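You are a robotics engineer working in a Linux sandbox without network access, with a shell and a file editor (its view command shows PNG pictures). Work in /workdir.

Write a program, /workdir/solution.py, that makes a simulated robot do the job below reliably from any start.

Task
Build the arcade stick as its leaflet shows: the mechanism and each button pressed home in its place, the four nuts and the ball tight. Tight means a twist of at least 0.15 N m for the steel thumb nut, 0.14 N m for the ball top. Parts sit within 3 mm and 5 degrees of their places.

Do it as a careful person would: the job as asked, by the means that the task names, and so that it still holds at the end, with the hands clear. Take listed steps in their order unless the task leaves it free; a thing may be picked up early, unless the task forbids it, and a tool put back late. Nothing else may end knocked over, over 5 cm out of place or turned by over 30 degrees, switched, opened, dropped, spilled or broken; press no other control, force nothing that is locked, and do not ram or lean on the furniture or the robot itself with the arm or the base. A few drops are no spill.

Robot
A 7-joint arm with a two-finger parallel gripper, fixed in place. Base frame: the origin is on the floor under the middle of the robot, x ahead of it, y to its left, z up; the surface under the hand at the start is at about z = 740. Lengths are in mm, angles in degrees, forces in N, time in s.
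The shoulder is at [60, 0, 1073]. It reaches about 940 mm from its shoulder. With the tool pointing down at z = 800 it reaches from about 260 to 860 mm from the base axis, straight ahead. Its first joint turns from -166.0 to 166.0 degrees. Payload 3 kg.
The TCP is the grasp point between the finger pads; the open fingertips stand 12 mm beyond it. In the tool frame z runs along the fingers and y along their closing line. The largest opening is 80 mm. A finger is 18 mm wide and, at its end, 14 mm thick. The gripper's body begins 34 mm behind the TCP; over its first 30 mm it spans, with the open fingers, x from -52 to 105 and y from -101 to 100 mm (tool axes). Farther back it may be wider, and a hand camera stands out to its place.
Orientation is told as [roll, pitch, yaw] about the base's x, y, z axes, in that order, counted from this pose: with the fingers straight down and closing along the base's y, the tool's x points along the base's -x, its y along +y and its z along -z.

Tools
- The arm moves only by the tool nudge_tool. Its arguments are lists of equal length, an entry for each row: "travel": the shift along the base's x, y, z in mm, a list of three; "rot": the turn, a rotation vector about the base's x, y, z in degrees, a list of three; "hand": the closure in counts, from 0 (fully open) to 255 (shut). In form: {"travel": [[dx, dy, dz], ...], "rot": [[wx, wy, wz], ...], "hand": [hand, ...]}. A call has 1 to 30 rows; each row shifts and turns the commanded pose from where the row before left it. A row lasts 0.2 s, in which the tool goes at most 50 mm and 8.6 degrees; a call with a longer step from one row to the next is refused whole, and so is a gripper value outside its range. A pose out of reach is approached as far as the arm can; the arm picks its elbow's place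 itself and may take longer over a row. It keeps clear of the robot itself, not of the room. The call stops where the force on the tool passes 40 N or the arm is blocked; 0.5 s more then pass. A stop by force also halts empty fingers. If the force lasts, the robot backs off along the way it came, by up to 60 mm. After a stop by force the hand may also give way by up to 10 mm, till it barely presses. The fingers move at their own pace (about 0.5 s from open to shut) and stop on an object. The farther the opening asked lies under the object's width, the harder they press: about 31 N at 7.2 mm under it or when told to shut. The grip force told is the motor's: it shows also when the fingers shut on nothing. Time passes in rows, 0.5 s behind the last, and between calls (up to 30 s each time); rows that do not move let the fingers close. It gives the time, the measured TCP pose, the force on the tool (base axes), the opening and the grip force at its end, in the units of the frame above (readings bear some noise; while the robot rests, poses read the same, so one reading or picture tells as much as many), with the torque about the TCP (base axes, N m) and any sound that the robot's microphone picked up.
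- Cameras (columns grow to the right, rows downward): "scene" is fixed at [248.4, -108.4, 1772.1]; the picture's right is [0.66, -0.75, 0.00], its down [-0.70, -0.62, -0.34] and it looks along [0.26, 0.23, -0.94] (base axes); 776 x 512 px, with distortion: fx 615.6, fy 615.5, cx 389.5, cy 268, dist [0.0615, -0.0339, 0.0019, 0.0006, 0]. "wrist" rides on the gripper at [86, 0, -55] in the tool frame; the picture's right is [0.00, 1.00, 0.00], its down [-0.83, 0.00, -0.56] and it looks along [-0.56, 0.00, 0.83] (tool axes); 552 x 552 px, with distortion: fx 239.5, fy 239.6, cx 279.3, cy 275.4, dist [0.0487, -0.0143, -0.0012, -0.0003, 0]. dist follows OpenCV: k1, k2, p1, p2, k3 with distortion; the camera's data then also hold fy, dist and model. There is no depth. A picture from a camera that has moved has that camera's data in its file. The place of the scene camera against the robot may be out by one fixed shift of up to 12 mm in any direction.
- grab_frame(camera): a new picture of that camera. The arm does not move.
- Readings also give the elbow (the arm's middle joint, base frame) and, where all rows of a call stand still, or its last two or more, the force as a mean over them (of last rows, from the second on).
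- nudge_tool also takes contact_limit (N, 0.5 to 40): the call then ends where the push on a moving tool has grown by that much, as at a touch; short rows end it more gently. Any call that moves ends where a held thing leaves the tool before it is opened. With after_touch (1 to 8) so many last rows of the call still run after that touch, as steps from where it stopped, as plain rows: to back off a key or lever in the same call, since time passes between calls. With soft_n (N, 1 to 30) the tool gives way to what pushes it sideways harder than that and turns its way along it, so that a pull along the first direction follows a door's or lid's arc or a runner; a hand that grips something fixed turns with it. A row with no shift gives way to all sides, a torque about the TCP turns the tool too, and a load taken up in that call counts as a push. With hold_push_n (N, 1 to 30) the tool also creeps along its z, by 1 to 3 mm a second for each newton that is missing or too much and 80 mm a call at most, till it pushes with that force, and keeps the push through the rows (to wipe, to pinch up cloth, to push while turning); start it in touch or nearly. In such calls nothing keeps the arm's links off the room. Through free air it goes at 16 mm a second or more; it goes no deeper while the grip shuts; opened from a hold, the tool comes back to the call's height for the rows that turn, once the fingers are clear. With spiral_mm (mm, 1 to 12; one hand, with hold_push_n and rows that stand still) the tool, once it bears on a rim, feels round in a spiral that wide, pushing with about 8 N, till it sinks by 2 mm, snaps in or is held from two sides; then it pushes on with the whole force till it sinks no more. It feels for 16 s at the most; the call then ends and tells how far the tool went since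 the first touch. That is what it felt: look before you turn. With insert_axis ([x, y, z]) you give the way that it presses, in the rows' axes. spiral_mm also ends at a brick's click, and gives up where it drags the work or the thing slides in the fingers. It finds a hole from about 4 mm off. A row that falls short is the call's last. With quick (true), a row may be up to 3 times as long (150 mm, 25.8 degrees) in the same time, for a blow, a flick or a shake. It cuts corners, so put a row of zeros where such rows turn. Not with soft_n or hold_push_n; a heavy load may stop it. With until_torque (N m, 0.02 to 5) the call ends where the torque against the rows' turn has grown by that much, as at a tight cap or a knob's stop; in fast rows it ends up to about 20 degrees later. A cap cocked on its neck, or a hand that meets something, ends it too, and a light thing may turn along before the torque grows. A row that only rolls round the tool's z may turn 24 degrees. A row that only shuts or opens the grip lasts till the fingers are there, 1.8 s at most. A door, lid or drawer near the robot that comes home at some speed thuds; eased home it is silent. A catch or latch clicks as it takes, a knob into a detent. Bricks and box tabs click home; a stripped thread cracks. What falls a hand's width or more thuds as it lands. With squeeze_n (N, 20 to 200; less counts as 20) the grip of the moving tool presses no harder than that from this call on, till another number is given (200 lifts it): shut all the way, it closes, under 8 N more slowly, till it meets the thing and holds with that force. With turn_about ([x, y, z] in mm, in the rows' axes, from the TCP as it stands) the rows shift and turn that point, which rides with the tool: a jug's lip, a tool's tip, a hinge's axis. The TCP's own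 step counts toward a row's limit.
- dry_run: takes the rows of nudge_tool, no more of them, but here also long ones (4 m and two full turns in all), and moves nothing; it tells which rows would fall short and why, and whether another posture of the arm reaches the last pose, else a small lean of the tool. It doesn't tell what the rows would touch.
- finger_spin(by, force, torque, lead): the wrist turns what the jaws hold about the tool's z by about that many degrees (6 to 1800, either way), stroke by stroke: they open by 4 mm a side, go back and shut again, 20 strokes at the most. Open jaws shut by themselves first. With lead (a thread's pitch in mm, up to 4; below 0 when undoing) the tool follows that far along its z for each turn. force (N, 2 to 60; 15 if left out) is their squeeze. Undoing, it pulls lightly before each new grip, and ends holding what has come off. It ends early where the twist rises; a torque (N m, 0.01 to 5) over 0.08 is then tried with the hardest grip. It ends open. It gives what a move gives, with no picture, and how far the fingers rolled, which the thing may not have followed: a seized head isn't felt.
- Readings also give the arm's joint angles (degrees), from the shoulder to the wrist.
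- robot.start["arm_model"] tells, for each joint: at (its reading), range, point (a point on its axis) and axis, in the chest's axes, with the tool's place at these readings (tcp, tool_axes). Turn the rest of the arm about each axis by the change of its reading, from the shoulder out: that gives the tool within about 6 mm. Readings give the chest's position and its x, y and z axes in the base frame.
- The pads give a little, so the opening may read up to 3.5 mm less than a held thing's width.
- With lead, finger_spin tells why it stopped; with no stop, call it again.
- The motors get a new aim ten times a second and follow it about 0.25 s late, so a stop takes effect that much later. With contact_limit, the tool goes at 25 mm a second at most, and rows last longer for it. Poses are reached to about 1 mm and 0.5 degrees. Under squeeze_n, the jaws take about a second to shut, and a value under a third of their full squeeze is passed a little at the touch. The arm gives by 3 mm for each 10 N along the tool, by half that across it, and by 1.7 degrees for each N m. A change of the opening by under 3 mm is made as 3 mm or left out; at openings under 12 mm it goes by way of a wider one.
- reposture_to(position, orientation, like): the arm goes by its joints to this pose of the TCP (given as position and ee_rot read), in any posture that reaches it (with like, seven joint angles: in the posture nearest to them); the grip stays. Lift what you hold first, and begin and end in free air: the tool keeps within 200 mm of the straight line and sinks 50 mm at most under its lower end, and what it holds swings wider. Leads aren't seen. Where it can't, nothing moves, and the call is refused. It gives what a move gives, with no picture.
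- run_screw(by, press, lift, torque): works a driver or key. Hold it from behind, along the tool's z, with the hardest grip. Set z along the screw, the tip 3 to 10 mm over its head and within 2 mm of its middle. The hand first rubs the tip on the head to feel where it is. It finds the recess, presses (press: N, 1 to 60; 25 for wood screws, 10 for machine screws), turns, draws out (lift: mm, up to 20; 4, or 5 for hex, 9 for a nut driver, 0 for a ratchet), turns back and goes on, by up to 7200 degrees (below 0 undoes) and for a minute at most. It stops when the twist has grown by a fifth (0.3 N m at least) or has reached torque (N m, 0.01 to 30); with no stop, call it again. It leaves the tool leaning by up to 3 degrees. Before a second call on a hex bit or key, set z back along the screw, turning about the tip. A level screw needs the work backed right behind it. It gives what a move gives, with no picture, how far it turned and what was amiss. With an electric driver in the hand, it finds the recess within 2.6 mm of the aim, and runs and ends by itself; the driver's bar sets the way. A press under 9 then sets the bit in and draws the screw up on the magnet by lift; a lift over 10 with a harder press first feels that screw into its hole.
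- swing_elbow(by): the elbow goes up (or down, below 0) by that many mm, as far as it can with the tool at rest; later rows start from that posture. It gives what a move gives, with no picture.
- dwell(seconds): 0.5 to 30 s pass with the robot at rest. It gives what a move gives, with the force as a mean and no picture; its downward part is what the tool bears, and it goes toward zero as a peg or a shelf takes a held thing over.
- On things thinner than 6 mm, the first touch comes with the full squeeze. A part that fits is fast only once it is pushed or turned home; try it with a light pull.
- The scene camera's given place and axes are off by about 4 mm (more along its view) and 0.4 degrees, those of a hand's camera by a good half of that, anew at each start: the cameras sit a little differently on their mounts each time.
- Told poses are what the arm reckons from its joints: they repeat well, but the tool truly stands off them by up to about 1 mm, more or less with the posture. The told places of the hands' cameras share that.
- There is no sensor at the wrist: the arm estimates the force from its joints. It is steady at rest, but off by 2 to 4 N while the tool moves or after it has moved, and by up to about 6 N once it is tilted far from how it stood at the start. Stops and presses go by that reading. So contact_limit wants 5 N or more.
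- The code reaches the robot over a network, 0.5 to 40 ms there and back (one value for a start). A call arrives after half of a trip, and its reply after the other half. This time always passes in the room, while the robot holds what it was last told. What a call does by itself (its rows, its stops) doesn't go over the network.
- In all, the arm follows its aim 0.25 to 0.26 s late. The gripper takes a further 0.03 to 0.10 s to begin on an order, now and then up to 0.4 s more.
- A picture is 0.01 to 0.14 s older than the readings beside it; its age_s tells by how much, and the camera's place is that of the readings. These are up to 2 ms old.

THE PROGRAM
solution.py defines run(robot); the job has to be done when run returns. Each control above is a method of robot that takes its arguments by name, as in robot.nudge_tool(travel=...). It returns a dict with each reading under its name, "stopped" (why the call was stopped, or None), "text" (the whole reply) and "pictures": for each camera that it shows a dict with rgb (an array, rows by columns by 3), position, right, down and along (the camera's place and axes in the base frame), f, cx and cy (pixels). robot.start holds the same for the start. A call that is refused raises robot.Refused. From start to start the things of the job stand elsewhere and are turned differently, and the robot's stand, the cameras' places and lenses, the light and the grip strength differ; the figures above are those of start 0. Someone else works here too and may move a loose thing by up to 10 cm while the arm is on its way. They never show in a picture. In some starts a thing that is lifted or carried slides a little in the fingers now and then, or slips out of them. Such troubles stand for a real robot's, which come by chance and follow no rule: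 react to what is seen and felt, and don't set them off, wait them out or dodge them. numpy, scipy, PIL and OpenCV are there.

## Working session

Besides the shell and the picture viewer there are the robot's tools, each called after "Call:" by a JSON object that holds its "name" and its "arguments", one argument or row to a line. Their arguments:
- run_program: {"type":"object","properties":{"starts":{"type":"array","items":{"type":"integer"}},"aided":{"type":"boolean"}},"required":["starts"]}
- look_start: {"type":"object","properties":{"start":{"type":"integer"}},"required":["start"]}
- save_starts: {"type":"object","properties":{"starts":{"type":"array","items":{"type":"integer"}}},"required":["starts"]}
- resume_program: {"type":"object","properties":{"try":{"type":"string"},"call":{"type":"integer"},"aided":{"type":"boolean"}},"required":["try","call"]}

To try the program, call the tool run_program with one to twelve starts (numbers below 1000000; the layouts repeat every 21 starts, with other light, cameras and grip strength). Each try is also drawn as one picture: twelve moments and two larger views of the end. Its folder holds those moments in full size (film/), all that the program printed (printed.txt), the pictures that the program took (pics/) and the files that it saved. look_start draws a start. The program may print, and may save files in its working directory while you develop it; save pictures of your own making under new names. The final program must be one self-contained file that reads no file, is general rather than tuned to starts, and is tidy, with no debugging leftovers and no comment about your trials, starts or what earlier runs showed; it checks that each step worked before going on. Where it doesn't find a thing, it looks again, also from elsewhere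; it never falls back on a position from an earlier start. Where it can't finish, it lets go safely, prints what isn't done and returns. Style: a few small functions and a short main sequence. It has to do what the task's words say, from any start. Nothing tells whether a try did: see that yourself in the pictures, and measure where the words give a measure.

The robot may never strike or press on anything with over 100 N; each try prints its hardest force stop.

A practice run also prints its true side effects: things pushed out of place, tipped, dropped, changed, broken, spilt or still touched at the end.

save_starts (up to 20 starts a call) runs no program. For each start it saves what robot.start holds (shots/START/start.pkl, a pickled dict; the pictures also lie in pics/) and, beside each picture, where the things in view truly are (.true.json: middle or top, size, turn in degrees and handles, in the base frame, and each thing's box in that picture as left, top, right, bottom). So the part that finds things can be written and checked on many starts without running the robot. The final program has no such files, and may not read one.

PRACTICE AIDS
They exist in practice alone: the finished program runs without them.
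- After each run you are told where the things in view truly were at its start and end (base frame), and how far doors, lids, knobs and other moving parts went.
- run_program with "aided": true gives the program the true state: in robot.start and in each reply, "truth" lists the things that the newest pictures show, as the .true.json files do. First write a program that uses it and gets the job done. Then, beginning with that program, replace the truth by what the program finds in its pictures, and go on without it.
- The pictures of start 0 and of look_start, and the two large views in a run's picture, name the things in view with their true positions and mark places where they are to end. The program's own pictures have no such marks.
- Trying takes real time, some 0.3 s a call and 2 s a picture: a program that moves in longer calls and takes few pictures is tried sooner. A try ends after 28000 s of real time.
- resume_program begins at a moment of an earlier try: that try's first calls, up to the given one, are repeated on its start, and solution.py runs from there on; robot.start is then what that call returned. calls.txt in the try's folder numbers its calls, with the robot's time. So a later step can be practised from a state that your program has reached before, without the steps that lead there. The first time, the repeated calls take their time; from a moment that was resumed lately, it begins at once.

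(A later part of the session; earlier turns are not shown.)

```bash
cd /workdir; ls runs | tail -80 | tr '\n' ' '; echo; for d in runs/042_* runs/043_* runs/044_*; do echo "== $d"; awk '/^step 17/{p=1} p' $d/log.txt | grep -E "lowered|spin|wring|~|push|TROUBLE|DONE|FAILED|held" | cut -c1-170 | head -24; done
```

```text
025_start5 025_start6 026_start5 027_start1 027_start10 027_start12 027_start13 027_start14 027_start15 027_start17 027_start18 027_start2 027_start7 027_start8 027_start9 028_start14 029_start14 030_start14 031_start1 031_start11 031_start12 031_start17 031_start23 031_start24 031_start25 031_start26 031_start27 031_start30 031_start34 031_start37 032_start1 033_start1 034_start1 035_start1 036_start1 037_start23 038_start23 039_start23 040_start1 041_start0 041_start11 041_start19 041_start3 041_start6 042_start1 042_start11 042_start12 042_start41 042_start42 042_start44 042_start45 042_start46 042_start49 042_start51 042_start57 042_start58 043_start1 043_start12 043_start13 043_start14 043_start15 043_start16 043_start2 043_start20 043_start5 043_start7 043_start8 043_start9 044_start12 044_start13 044_start14 044_start15 044_start16 044_start2 044_start3 044_start4 044_start5 044_start6 044_start8 044_start9 
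== runs/042_start1
   ~ nudge_tool ['heard: snap']
   push [-70.2  -3.6 114.9] [-1.2, -2.8, 22.0] heard: snap
   held 0.80  0.94 [-0.4  0.7 -1.6] [-0.  -0.9 -0. ] w 33.2 true [ 0.1  0.5 -0.1] T0/0
   ~ nudge_tool ['heard: pop']
   lowered 4.2 [ 0.  -0.4] [-0.7, -0.6, 2.7] False
   ~ nudge_tool ['heard: snap']
   spin [-70.3  -4.2 115.3] fingers rolled: 1060.0 | strokes: 7 0.0
   spin [-70.   -4.4 117.3] fingers rolled: 364.0 | strokes: 5 | stopped: the twist at the wrist rose to the torque asked for 0.1
   wring 0.22 0.01 = 0.21 [-69.8  -4.  114.8]
DONE 1013 2210.6 snap
== runs/042_start11
   held 0.96  0.95 [ 0.2 -0.  -0.7] [-0.  0.  0.] w 32.5 true [ 0.7 -0.5  0. ] T1/1
   ~ nudge_tool ['heard: pop']
   lowered 4.1 [0.1 0.6] [-1.9, -1.6, 3.9] False
   ~ nudge_tool ['heard: snap']
   spin [-69.2  -4.6 114.9] fingers rolled: 1060.0 | strokes: 7 0.1
   spin [-69.6  -4.4 117.1] fingers rolled: 364.0 | strokes: 5 | stopped: the twist at the wrist rose to the torque asked for 0.1
   wring 0.53 0.13 = 0.4 [-70.3  -4.2 115. ]
DONE 1022 2314.3 snap
== runs/042_start12
== runs/042_start41
   held 0.94  0.94 [-0.5 -0.2 -0.6] [ 0.  -0.5 -0. ] w 32.9 true [-0.1 -0.3 -0.8] T1/0
   lowered 5.0 [-0.7  0.1] [-1.9, -0.3, 4.7] False
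   spin [-70.4  -4.5 115.2] fingers rolled: 1060.0 | strokes: 7 0.1
   ~ finger_spin ['heard: pop']
   spin [-70.8  -4.8 117.5] heard: pop | fingers rolled: 0.0 | strokes: 1 | stopped: it has come off its thread and is still held 18.5
   ~ nudge_tool ['heard: snap']
   wring 0.23 0.2 = 0.03 [-70.2  -4.3 115.2]
   spin [-69.2  -5.  116.5] fingers rolled: 334.0 | strokes: 5 | stopped: the twist at the wrist rose to the torque asked for 0.1
   wring 0.11 -0.05 = 0.16 [-70.   -4.2 115.4]
   spin [-69.9  -4.8 118.1] fingers rolled: 1.0 | strokes: 2 | stopped: the twist at the wrist rose to the torque asked for 0.1
   wring 0.28 0.03 = 0.25 [-69.9  -4.  115.4]
DONE 1102 2416.9 snap
== runs/042_start42
   held 0.90  0.93 [-1.   0.  -0.1] [-0.  -5.7  0.1] w 33.0 true [-0.4  0.4  0.1] T0/0
   ~ nudge_tool ['heard: pop']
   lowered 4.2 [-0.1  0.3] [-0.3, -0.2, 2.8] False
   ~ nudge_tool ['heard: snap']
   spin [-70.4  -3.9 115.1] fingers rolled: 1080.0 | strokes: 7 0.0
   spin [-70.6  -4.4 116.9] fingers rolled: 311.0 | strokes: 4 | stopped: the twist at the wrist rose to the torque asked for 0.1
   wring 0.46 0.0 = 0.46 [-70.   -3.6 115.5]
DONE 854 1931.4 snap
== runs/042_start44
   held 0.96  0.92 [-1.   0.1 -0.9] [-0.  -0.3 -0.2] w 32.8 true [ 0.  -0.1 -0.9] T0/0
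   lowered 5.7 [-0.2  0.8] [-1.2, -0.9, 5.4] False
   spin [-70.   -4.4 117.8] fingers rolled: 0.0 | strokes: 0 | stopped: the jaws are shut, and hold nothing 0.0
  TROUBLE the ball top is not on its thread [-70.   -4.  116.   -0.2  -0.2 165.1]  0.0
   held 0.95  0.95 [1.  0.4 1.4] [-0.   2.1  0.2] w 32.8 true [-0.6  1.5  1. ] T69/0
   held 0.94  0.94 [-0.8  0.2 -0.6] [-0.1 -0.9 -0.3] w 33.0 true [ 0.2  0.9 -0.6] T2/0
   held 0.93  0.91 [-0.5  0.2 -0.2] [ 0.   0.6 -0.2] w 32.5 true [0.6 0.7 0.2] T0/0
   lowered 5.4 [ 0.4 -1.1] [-5.3, -2.7, 6.6] False
   spin [-70.4  -5.3 119. ] fingers rolled: 1080.0 | strokes: 7 0.1
   spin [-69.6  -4.8 117.6] fingers rolled: 312.0 | strokes: 4 | stopped: the twist at the wrist rose to the torque asked for 0.1
   ~ nudge_tool ['heard: pop']
   ~ nudge_tool ['heard: snap']
   wring 0.4 0.0 = 0.4 [-69.7  -4.3 115.5]
DONE 1067 2316.1 snap
== runs/042_start45
   held 0.95  0.97 [ 0.5 -0.5 -0.6] [ 0.7 -4.7 -0.9] w 32.5 true [ 0.1  0.1 -0.2] T102/102
   held 0.86  0.9 [-2.6 -0.6  0.6] [-0.  -6.4 -0.3] w 32.5 true [-0.5 -0.   0.5] T89/90
   held 0.93  0.95 [ 1.3 -0.5 -1.4] [-0.   1.4 -0.1] w 32.5 true [ 0.3 -0.4 -0.4] T4/0
   held 0.95  0.95 [-0.4  0.2 -1.3] [ 0.  -0.4 -0. ] w 33.1 true [-0.5  0.2 -0.4] T0/0
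   ~ nudge_tool ['heard: pop']
   lowered 4.2 [ 0.3 -0.1] [2.1, 1.8, 5.0] False
   ~ nudge_tool ['heard: snap']
   spin [-69.8  -3.8 114.7] fingers rolled: 1060.0 | strokes: 7 0.2
   spin [-69.8  -3.8 117.3] fingers rolled: 364.0 | strokes: 5 | stopped: the twist at the wrist rose to the torque asked for 0.0
   wring 0.22 -0.08 = 0.3 [-69.9  -3.9 115.4]
DONE 1129 2543.2 snap
== runs/042_start46
   held 0.96  0.96 [ 0.3  0.4 -1.1] [ 0.  -0.7 -0.1] w 33.1 true [-0.5  0.8 -0.2] T0/0
   ~ nudge_tool ['heard: pop']
   lowered 4.5 [-0.3 -0.1] [-1.4, -1.2, 5.4] False
   ~ nudge_tool ['heard: snap']
   spin [-71.3  -4.  116.2] fingers rolled: 1060.0 | strokes: 7 0.0
   spin [-70.9  -4.  117.5] fingers rolled: 364.0 | strokes: 5 | stopped: the twist at the wrist rose to the torque asked for 0.0
   wring 0.66 0.07 = 0.59 [-70.7  -3.7 115.4]
DONE 1028 2293.2 snap
== runs/042_start49
   held 0.93  0.94 [-0.2  0.5 -0.9] [-0.1  6.6 -0.1] w 32.6 true [-1.1 -0.1 -0.8] T1/0
   lowered 4.3 [ 0.3 -0. ] [-0.1, -1.5, 1.4] False
   ~ finger_spin ['heard: pop']
   spin [-69.   -3.9 116.4] heard: pop | fingers rolled: 456.0 | strokes: 4 | stopped: it has come off its thread and is still held 17.8
   ~ nudge_tool ['heard: snap']
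   wring 0.08 0.05 = 0.03 [-69.7  -4.1 115.3]
   spin [-69.3  -3.9 114.2] fingers rolled: 902.0 | strokes: 7 | stopped: the twist at the wrist rose to the torque asked for 0.1
   wring 0.32 0.11 = 0.21 [-70.2  -4.2 115.5]
DONE 962 2103.1 snap
== runs/042_start51
== runs/042_start57
   held 0.92  0.93 [-0.2  0.5 -1.4] [ 0.1  0.1 -0. ] w 33.3 true [ 0.5 -0.2 -0.9] T1/0
   lowered 3.9 [-0.1  0. ] [1.2, 0.9, 1.7] False
   ~ finger_spin ['heard: pop']
   spin [-70.1  -4.5 117.8] heard: pop | fingers rolled: 285.0 | strokes: 3 | stopped: it has come off its thread and is still held 17.6
   ~ nudge_tool ['heard: snap']
   wring 0.21 0.2 = 0.01 [-70.2  -4.1 115.2]
   spin [-70.1  -3.9 117.1] fingers rolled: 950.0 | strokes: 6 0.1
   wring 0.22 0.22 = 0.0 [-70.3  -4.1 114.8]
   spin [-70.   -3.9 117.6] fingers rolled: 136.0 | strokes: 3 | stopped: the twist at the wrist rose to the torque asked for 0.0
   wring 0.59 0.26 = 0.33 [-69.8  -3.7 115.6]
DONE 984 2166.9 snap
== runs/042_start58
== runs/043_start1
   ~ nudge_tool ['heard: snap']
   push [-69.6  -3.3 115.1] [-0.7, -1.9, 21.3] heard: snap
   held 0.91  0.91 [ 0.8 -0.2 -0.4] [-0.1 -0.5  0. ] w 33.2 true [0.5 1.  0.2] T0/0
   ~ nudge_tool ['heard: pop']
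   lowered 4.8 [-0.5 -0.5] [-3.0, -2.7, 4.9] False
   push [-71.1  -3.9 119.9] [0.9, -1.8, 8.2] the tool went since the first touch: [-1.3, 0.2, 1.0]
   lowered 5.6 [-1.8 -1. ] [0.3, -1.3, 11.7] False
  TROUBLE the mechanism came out of its clips [-69.6  -3.1 135.8  -0.2  -0.1 289.3]  32.5
   held 0.47 SLID 0.95 [ 0.   0.  -3.2] [-0.   0.3 -0.2] w 32.5 true [ 0.7  0.5 -2.2] T0/0
   held 0.95  0.95 [ 0.2 -0.  -0.2] [-0.   0.9 -0.1] w 32.5 true [0.7 0.5 0.6] T0/0
   ~ nudge_tool ['heard: snap']
   push [-70.3  -4.3 114.9] [-2.2, -4.8, 22.5] heard: snap
   held 0.93  0.92 [ 0.6 -0.2 -0.3] [-0.  -0.1  0. ] w 32.5 true [0.5 0.3 0.5] T1/0
   ~ nudge_tool ['heard: pop']
   lowered 4.8 [-0.8 -0. ] [-2.8, -0.7, 3.7] False
   ~ nudge_tool ['heard: snap']
   spin [-69.1  -3.2 116.5] fingers rolled: 1060.0 | strokes: 7 0.0
   spin [-69.1  -3.6 116.6] fingers rolled: 363.0 | strokes: 5 | stopped: the twist at the wrist rose to the torque asked for 0.1
   wring 0.19 -0.19 = 0.38 [-69.8  -2.8 115.3]
DONE 869 1953.5 snap
== runs/043_start12
== runs/043_start13
   held 0.94  0.93 [-1.   0.9 -0.4] [ 0.1  0.  -0.2] w 33.2 true [-0.4  0.4  0. ] T0/0
   lowered 6.5 [-0.4  0.1] [-1.4, -1.9, 7.4] False
   ~ nudge_tool ['heard: pop']
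   push [-69.8  -4.6 120. ] [-0.7, 0.1, 7.3] the tool went since the first touch: [0.2, -1.7, -1.3] | heard: pop
   lowered 5.2 [1.1 0.5] [-3.3, 0.7, 11.7] False
   ~ nudge_tool ['heard: snap']
   ~ finger_spin ['heard: pop']
   spin [-68.3  -5.6 117.2] heard: pop | fingers rolled: 190.0 | strokes: 2 | stopped: it has come off its thread and is still held 17.5
   wring 0.02 0.0 = 0.02 [-70.6  -5.4 115. ]
   spin [-68.8  -5.6 115.3] fingers rolled: 930.0 | strokes: 6 0.1
   wring 0.09 0.07 = 0.02 [-70.3  -5.3 115. ]
   spin [-70.   -5.1 118.3] fingers rolled: 240.0 | strokes: 4 | stopped: the twist at the wrist rose to the torque asked for 0.0
   wring 0.73 0.2 = 0.53 [-70.6  -4.8 115.4]
  TROUBLE the mechanism came out of its clips [-70.7  -4.3 136.2   0.    0.1 291.8]  33.0
   held 0.87  0.96 [-1.6  0.2 -1.5] [ -0.  -11.7  -0. ] w 33.0 true [-1.3 -0.1 -0.8] T1/0
   ~ nudge_tool ['heard: snap']
   push [-70.   -3.7 116.1] [-1.5, -0.3, 22.4] heard: snap
   held 0.94  0.93 [-0.5  0.4 -0.9] [-0.  -0.1  0.1] w 33.0 true [ 0.1 -0.2 -0.2] T0/0
   lowered 4.7 [0.4 0.2] [0.4, -3.6, 3.4] False
   ~ finger_spin ['heard: pop']
   spin [-69.1  -4.6 116. ] heard: pop | fingers rolled: 720.0 | strokes: 6 | stopped: it has come off its thread and is still held 18.4
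   ~ nudge_tool ['heard: snap']
   wring 0.14 0.22 = -0.08 [-70.3  -5.  115.5]
   ~ finger_spin ['heard: pop']
== runs/043_start14
== runs/043_start15
== runs/043_start16
== runs/043_start2
== runs/043_start20
   held 0.87  0.93 [-1.1  1.2 -0.5] [-0.   0.1 -0.1] w 32.8 true [-1.4  0.8 -0.5] T0/0
   ~ nudge_tool ['heard: pop']
   lowered 4.1 [-0.3  0.3] [-0.7, 1.8, 2.8] False
   ~ nudge_tool ['heard: snap']
   spin [-69.   -3.7 117.1] fingers rolled: 1060.0 | strokes: 7 0.1
   spin [-69.7  -4.  117.9] fingers rolled: 365.0 | strokes: 5 | stopped: the twist at the wrist rose to the torque asked for 0.0
   wring 0.26 -0.04 = 0.3 [-68.8  -4.5 115.4]
DONE 788 1860.8 snap
== runs/043_start5
   held 0.93  0.94 [-0.7  0.7 -1. ] [-0.  -0.5 -0. ] w 32.7 true [-0.2 -0.3 -0.5] T0/0
   ~ nudge_tool ['heard: pop']
   lowered 4.0 [-0.8  0.5] [-1.8, 0.5, 3.1] False
   ~ nudge_tool ['heard: snap']
   spin [-70.1  -4.3 116.6] fingers rolled: 1070.0 | strokes: 7 0.0
   spin [-70.3  -4.4 116.9] fingers rolled: 312.0 | strokes: 4 | stopped: the twist at the wrist rose to the torque asked for 0.0
   ~ nudge_tool ['heard: pop']
   ~ nudge_tool ['heard: snap']
   wring 0.66 0.06 = 0.6 [-69.   -4.5 114.2]
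DONE 871 2016.4 snap
== runs/043_start7
   held 0.91  0.93 [-1.6 -0.5  1.1] [0.1 1.5 0.2] w 32.6 true [-0.9 -0.2  0.9] T44/0
   held 0.93  0.95 [ 0.  -0.4 -1.2] [-0.  -2.6  0. ] w 33.1 true [-0.5 -1.2 -0.1] T42/0
   held 0.67  0.95 [-1.8 -0.4 -1.5] [-0.  -1.2 -0. ] w 32.4 true [-1.7 -0.3  0.2] T10/0
   held 0.94  0.94 [-0.  0. -1.] [-0.1 -0.4  0.1] w 32.4 true [ 0.4  0.3 -0.3] T1/0
   lowered 5.8 [0.1 0.1] [-0.9, -1.6, 8.2] False
   ~ nudge_tool ['heard: pop']
   push [-69.9  -4.3 118.8] [1.7, 1.7, 8.9] the tool went since the first touch: [-1.8, 0.3, -1.9] | heard: pop
   lowered 3.8 [-1.1 -0.9] [1.6, 1.2, 10.9] False
   ~ nudge_tool ['heard: snap']
   spin [-70.7  -4.1 116.2] fingers rolled: 1070.0 | strokes: 7 0.1
   spin [-70.8  -4.2 117.3] fingers rolled: 312.0 | strokes: 4 | stopped: the twist at the wrist rose to the torque asked for 0.0
   wring 0.57 0.09 = 0.48 [-68.9  -3.5 115.3]
DONE 884 1981.5 snap
== runs/043_start8
== runs/043_start9
== runs/044_start12
   ~ nudge_tool ['heard: thud']
  TROUBLE a move was stopped: the held thing left the tool (forced) [ 246.6 -141.1  133.4    0.1   -0.3  117.5]  0.0
   held 0.73  0.91 [0.3 0.9 1.5] [-0.   0.4 -0.3] w 32.6 true [0.7 0.1 2.4] T1/0
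   ~ nudge_tool ['heard: pop']
   lowered 6.6 [ 0.1 -0.3] [-2.5, -2.8, 6.6] False
   push [-69.   -5.3 122.6] [0.2, 0.7, 8.1] the tool went since the first touch: [0.2, -1.1, 0.9]
   lowered 7.4 [ 0.9 -0.8] [-0.3, -0.2, 14.9] False
   push [-66.6  -6.5 121.1] [0.7, 1.1, 7.9] the tool went since the first touch: [0.3, -2.9, -1.2]
   lowered 5.8 [ 2.4 -1.9] [0.4, 0.5, 13.3] False
  TROUBLE the mechanism came out of its clips [-70.6  -4.  136.1   0.3   0.5 281.2]  32.6
   held 0.76  0.91 [-0.6  1.  -2. ] [-0.2 11.9  0.1] w 32.6 true [-0.  -0.8 -1.3] T0/0
   ~ nudge_tool ['heard: snap']
   push [-70.6  -3.4 115.9] [-2.4, -0.2, 22.2] heard: snap
   held 0.93  0.95 [-0.1  1.3 -0.8] [-0.1 -1.   0.2] w 33.3 true [1.1 0.3 0. ] T1/1
   ~ nudge_tool ['heard: pop']
   lowered 4.8 [ 0.2 -0.3] [-1.7, -2.6, 4.4] False
   ~ nudge_tool ['heard: snap']
   spin [-69.   -4.1 113.7] fingers rolled: 1070.0 | strokes: 7 0.0
   spin [-69.7  -4.3 117.6] fingers rolled: 313.0 | strokes: 4 | stopped: the twist at the wrist rose to the torque asked for 0.0
   wring 0.17 -0.06 = 0.23 [-69.7  -4.4 115.3]
DONE 768 1761.2 snap
== runs/044_start13
   ~ nudge_tool ['heard: thud']
  TROUBLE a move was stopped: the held thing left the tool (forced) [ 210.9 -106.   133.3   -0.2    0.1  127.3]  0.0
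   held 0.95  0.95 [-0.9  0.4 -1. ] [ 0.   0.2 -0.1] w 33.2 true [-0.9 -0.1 -0.1] T1/0
   lowered 5.9 [0.1 0.4] [-0.7, -2.7, 8.3] False
   ~ nudge_tool ['heard: pop']
   push [-69.6  -3.1 120.6] [-1.4, -0.1, 7.0] the tool went since the first touch: [0.4, -0.5, -0.2] | heard: pop
   lowered 5.8 [0.6 1. ] [-3.0, 0.1, 14.0] False
  TROUBLE the mechanism came out of its clips [-69.8  -4.  135.7   0.3   0.  291.4]  33.2
   held 0.95  0.95 [-0.   0.3 -0.8] [-0.  -0.7  0.1] w 33.2 true [ 0.7 -0.4  0.2] T1/0
   ~ nudge_tool ['heard: snap']
   push [-70.1  -4.  116.2] [-1.4, 0.0, 23.3] heard: snap
   held 0.93  0.93 [-0.2  0.5 -0.6] [ 0.   0.3 -0. ] w 33.2 true [ 0.5  0.6 -0.5] T0/0
   ~ nudge_tool ['heard: pop']
   lowered 4.4 [-0.3 -0. ] [-0.9, -0.9, 3.7] False
   ~ nudge_tool ['heard: snap']
   spin [-70.6  -3.7 113.6] fingers rolled: 1080.0 | strokes: 7 0.0
   spin [-69.7  -4.4 116.5] fingers rolled: 322.0 | strokes: 4 | stopped: the twist at the wrist rose to the torque asked for 0.1
   wring 0.4 0.14 = 0.26 [-69.9  -4.4 114.9]
DONE 723 1675.9 snap
== runs/044_start14
  TROUBLE a move was stopped: the held thing left the tool (forced) [ 363.9 -179.5  133.3   -0.2   -0.1  105.2]  0.0
   held 0.94  0.95 [-0.5  0.3 -1.3] [-0.  -0.6  0.1] w 32.8 true [-0.9  0.  -0.7] T0/0
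   ~ nudge_tool ['heard: pop']
   lowered 3.5 [-0.3 -0.1] [-0.4, 0.8, 3.6] False
   ~ nudge_tool ['heard: snap']
   spin [-70.5  -4.1 115. ] fingers rolled: 1060.0 | strokes: 7 0.1
   spin [-70.2  -4.5 116.9] fingers rolled: 364.0 | strokes: 5 | stopped: the twist at the wrist rose to the torque asked for 0.0
   wring 0.49 0.04 = 0.45 [-69.6  -3.3 115. ]
DONE 705 1603.1 snap
== runs/044_start15
   ~ nudge_tool ['heard: thud']
  TROUBLE a move was stopped: the held thing left the tool (forced) [342.7 -67.2 133.5  -0.3   0.  116.1]  0.0
   held 0.90  0.97 [-0.2  0.6 -1.5] [-0.1  6.1  0.2] w 32.8 true [-0.4  0.5 -0.2] T0/0
   ~ nudge_tool ['heard: pop']
   lowered 3.8 [ 0.4 -0.2] [-0.4, -0.7, 4.0] False
   ~ nudge_tool ['heard: snap']
   ~ finger_spin ['heard: pop']
   spin [-69.5  -4.6 117.6] heard: pop | fingers rolled: 360.0 | strokes: 4 | stopped: it has come off its thread and is still held 18.9
   ~ nudge_tool ['heard: snap']
   wring 0.16 0.14 = 0.02 [-69.8  -4.2 115.4]
   spin [-69.9  -4.6 116.9] fingers rolled: 1003.0 | strokes: 8 | stopped: the twist at the wrist rose to the torque asked for 0.1
   ~ nudge_tool ['heard: pop']
   ~ nudge_tool ['heard: snap']
   wring 0.25 0.07 = 0.18 [-69.9  -4.  115.1]
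   spin [-69.5  -4.1 117.5] fingers rolled: 0.0 | strokes: 2 | stopped: the twist at the wrist rose to the torque asked for 0.1
   wring 0.55 0.08 = 0.47 [-70.4  -4.2 115.3]
DONE 1748 4794.8 snap
== runs/044_start16
   ~ nudge_tool ['heard: snap']
   push [-70.   -3.2 115.2] [-2.4, 0.7, 22.0] heard: snap
  TROUBLE a move was stopped: the held thing left the tool (forced) [-58.   -8.8 132.4  -0.1   0.  150.1]  0.0
   held 0.95  0.94 [-0.7  0.1 -1. ] [-0.   0.2 -0. ] w 32.5 true [-0.2  0.6 -0.3] T0/0
   lowered 4.6 [0.5 0.1] [-2.0, -2.8, 2.5] False
   ~ finger_spin ['heard: pop']
   spin [-69.   -4.1 117.2] heard: pop | fingers rolled: 540.0 | strokes: 4 | stopped: it has come off its thread and is still held 18.3
   ~ nudge_tool ['heard: snap']
   wring 0.12 0.1 = 0.02 [-70.1  -3.5 114.7]
   ~ finger_spin ['heard: pop']
   spin [-69.8  -4.  117.1] heard: pop | fingers rolled: 570.0 | strokes: 4 | stopped: it has come off its thread and is still held 18.3
   ~ nudge_tool ['heard: snap']
   wring 0.03 0.06 = -0.03 [-70.1  -4.1 115.4]
   spin [-69.3  -4.2 117.8] fingers rolled: 265.0 | strokes: 4 | stopped: the twist at the wrist rose to the torque asked for 0.1
   wring 0.27 0.05 = 0.22 [-70.9  -3.6 115.8]
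DONE 714 1650.0 snap
== runs/044_start2
   ~ nudge_tool ['heard: snap']
   push [-70.1  -3.3 115.3] [-3.7, -1.4, 22.4] heard: snap
   ~ nudge_tool ['heard: thud']
  TROUBLE a move was stopped: the held thing left the tool (forced) [311.   96.3 133.2   0.   -0.2 129.2]  0.0
   held 0.93  0.94 [-1.2  0.  -0.8] [-0.  -0.9 -0. ] w 33.2 true [ 0.6 -1.3 -0.4] T0/0
   lowered 3.9 [ 0.2 -0.3] [-2.5, -2.1, 3.5] False
   spin [-69.5  -4.5 116.1] fingers rolled: 1080.0 | strokes: 7 0.0
   spin [-69.7  -4.3 116.5] fingers rolled: 312.0 | strokes: 4 | stopped: the twist at the wrist rose to the torque asked for 0.1
   wring 0.41 0.14 = 0.27 [-69.8  -3.4 115.1]
DONE 664 1476.4 snap
== runs/044_start3
  TROUBLE a move was stopped: the held thing left the tool (forced) [442.4 100.5  99.8  -0.3 -22.  124.6]  0.0
   held 0.96  0.96 [ 0.9  0.2 -1.4] [ 0.   6.4 -0.2] w 32.8 true [ 0.  -0.6 -0.3] T1/0
   held 0.92  0.91 [ 0.4  0.  -0.5] [ 0.  -0.4 -0.1] w 32.5 true [ 0.6 -0.8  0.4] T0/0
   ~ nudge_tool ['heard: pop']
   lowered 4.4 [-0.5 -0.1] [-1.5, -0.3, 6.1] False
   ~ nudge_tool ['heard: snap']
   spin [-71.  -4. 116.] fingers rolled: 1060.0 | strokes: 7 0.0
   spin [-70.8  -4.  117.7] fingers rolled: 364.0 | strokes: 5 | stopped: the twist at the wrist rose to the torque asked for 0.1
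   wring 0.62 0.14 = 0.48 [-69.1  -4.  115.3]
DONE 747 1704.0 snap
== runs/044_start4
  TROUBLE a move was stopped: the held thing left the tool (forced) [362.7 -82.7 133.3  -0.2   0.   91.8]  0.0
   held 0.95  0.96 [-1.4  0.  -0.5] [-0.   5.8 -0. ] w 32.8 true [ 0.1 -0.  -0.1] T1/0
   lowered 3.9 [ 0.1 -0.1] [0.1, -0.1, 3.4] False
   spin [-69.6  -4.2 114.1] fingers rolled: 1060.0 | strokes: 7 0.0
   spin [-70.   -4.  116.3] fingers rolled: 364.0 | strokes: 5 | stopped: the twist at the wrist rose to the torque asked for 0.1
   wring 0.06 -0.21 = 0.27 [-70.2  -3.9 115.3]
DONE 662 1611.6 snap
== runs/044_start5
  TROUBLE a move was stopped: stopped in row 1: the force on the tool passed its limit at 40 N (the readings are from after the stop); the commanded pose is now the measu
  TROUBLE a move was stopped: stopped in row 1: the force on the tool passed its limit at 40 N (the readings are from after the stop); the commanded pose is now the measu
  TROUBLE a move was stopped: stopped in row 1: the force on the tool passed its limit at 40 N (the readings are from after the stop); the commanded pose is now the measu
  TROUBLE a move was stopped: stopped in row 1: the force on the tool passed its limit at 40 N (the readings are from after the stop); the commanded pose is now the measu
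  TROUBLE a move was stopped: stopped in row 1: the force on the tool passed its limit at 40 N (the readings are from after the stop); the commanded pose is now the measu
  TROUBLE a move was stopped: stopped in row 1: the force on the tool passed its limit at 40 N (the readings are from after the stop); the commanded pose is now the measu
  TROUBLE a move was stopped: stopped in row 1: the force on the tool passed its limit at 40 N (the readings are from after the stop); the commanded pose is now the measu
FAILED step 17 the ball top could not be built in
DONE 752 1537.2 snap
== runs/044_start6
  TROUBLE a move was stopped: the held thing left the tool (forced) [ 257.4 -119.7   88.2    1.2    1.8  261.7]  0.0
  TROUBLE no ball top was found [ 149.7 -130.2  180.     0.2    0.1  211.9]  60.0
  TROUBLE no ball top was found [ 150.  -130.   179.9    0.1   -0.2  211.9]  60.0
  TROUBLE no ball top was found [ 150.  -129.8  179.6   -0.2   -0.1   31.8]  65.8
  TROUBLE no ball top was found [ 150.  -129.6  179.6   -0.1   -0.1  211.8]  71.9
  TROUBLE no ball top was found [ 149.7 -130.   179.2    0.    -0.1   32. ]  78.0
  TROUBLE no ball top was found [ 149.7 -129.7  180.     0.    -0.1  211.9]  78.0
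FAILED step 17 the ball top could not be built in
DONE 1856 4959.5 snap
== runs/044_start8
   ~ nudge_tool ['heard: thud']
  TROUBLE a move was stopped: the held thing left the tool (forced) [126.2 -80.9 132.    0.    0.2 136.3]  0.0
   held 0.95  0.96 [-1.9 -0.5  0.6] [-0.1  2.3  0.4] w 32.6 true [-0.3 -0.6 -0.5] T88/90
   held 0.92  0.95 [-1.9  0.2  0.3] [0.1 0.6 0. ] w 32.6 true [-0.9  0.3 -0.2] T95/90
   held 0.95  0.96 [-2.5 -0.   1.4] [ 0.  -5.4 -0.1] w 32.6 true [ 0.8  0.6 -0.4] T89/90
   held 0.95  0.96 [-1.8 -0.3 -0.1] [-0.   7.   0.2] w 32.6 true [0.2 0.1 0.2] T92/90
   held 0.92  0.94 [-0.4 -0.5 -0.1] [-0.  -0.8  0.1] w 32.6 true [ 0.4 -0.4  0.3] T89/90
   held 0.89  0.93 [-0.4  0.1 -1. ] [-0.  -0.2 -0.1] w 32.6 true [-0.8  0.4  0. ] T5/0
   held 0.92  0.94 [-1.   0.4 -0.8] [-0.1 -1.1  0.1] w 32.2 true [-1.   1.3 -0.4] T0/0
   ~ nudge_tool ['heard: pop']
   lowered 4.2 [0.6 0.6] [-2.0, 2.8, 3.1] False
   ~ nudge_tool ['heard: snap']
   spin [-70.   -3.2 116.3] fingers rolled: 1060.0 | strokes: 7 0.1
   spin [-70.   -3.9 117.4] fingers rolled: 364.0 | strokes: 5 | stopped: the twist at the wrist rose to the torque asked for 0.1
   wring 0.46 0.11 = 0.35 [-70.5  -3.8 114.9]
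DONE 852 1838.3 snap
== runs/044_start9
   ~ nudge_tool ['heard: thud']
  TROUBLE a move was stopped: the held thing left the tool (forced) [129.6 -80.5 132.7   0.    0.1 127.4]  0.0
   held 0.94  0.94 [-0.  -0.1 -1.4] [-0.  -0.4 -0.1] w 32.5 true [ 0.8  0.7 -0.7] T0/0
   ~ nudge_tool ['heard: pop']
   lowered 3.9 [0.1 0.2] [-1.4, 0.4, 1.9] False
   ~ nudge_tool ['heard: snap']
   ~ finger_spin ['heard: pop']
   spin [-68.8  -3.8 117.5] heard: pop | fingers rolled: 350.0 | strokes: 3 | stopped: it has come off its thread and is still held 19.8
   ~ nudge_tool ['heard: snap']
   wring 0.41 0.38 = 0.03 [-70.1  -4.1 115.2]
   ~ finger_spin ['heard: pop']
   spin [-69.3  -4.3 117.1] heard: pop | fingers rolled: 570.0 | strokes: 5 | stopped: it has come off its thread and is still held 17.2
   ~ nudge_tool ['heard: snap']
   wring 0.12 0.09 = 0.03 [-70.   -3.7 115.2]
   ~ finger_spin ['heard: pop']
   spin [-69.6  -4.2 117.6] heard: pop | fingers rolled: 436.0 | strokes: 5 | stopped: it has come off its thread and is still held 17.3
   wring 0.45 0.13 = 0.32 [-69.8  -4.6 115.1]
  TROUBLE the mechanism came out of its clips [-69.4  -4.7 136.   -0.1  -0.2 285.8]  33.2
   held 0.87  0.95 [-0.8  0.3 -1.9] [  0.1 -11.7   0. ] w 33.2 true [ 0.4 -0.9 -0.9] T0/0
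   ~ nudge_tool ['heard: snap']
   push [-70.2  -3.6 115.8] [-1.3, 2.0, 21.9] heard: snap
   held 0.94  0.95 [-0.7 -0.2 -1.1] [ 0.   0.  -0.1] w 32.5 true [ 0.5 -0.  -0.4] T0/0
   ~ nudge_tool ['heard: pop']
   lowered 4.0 [ 0.3 -0.1] [-2.4, 1.6, 0.5] False
```

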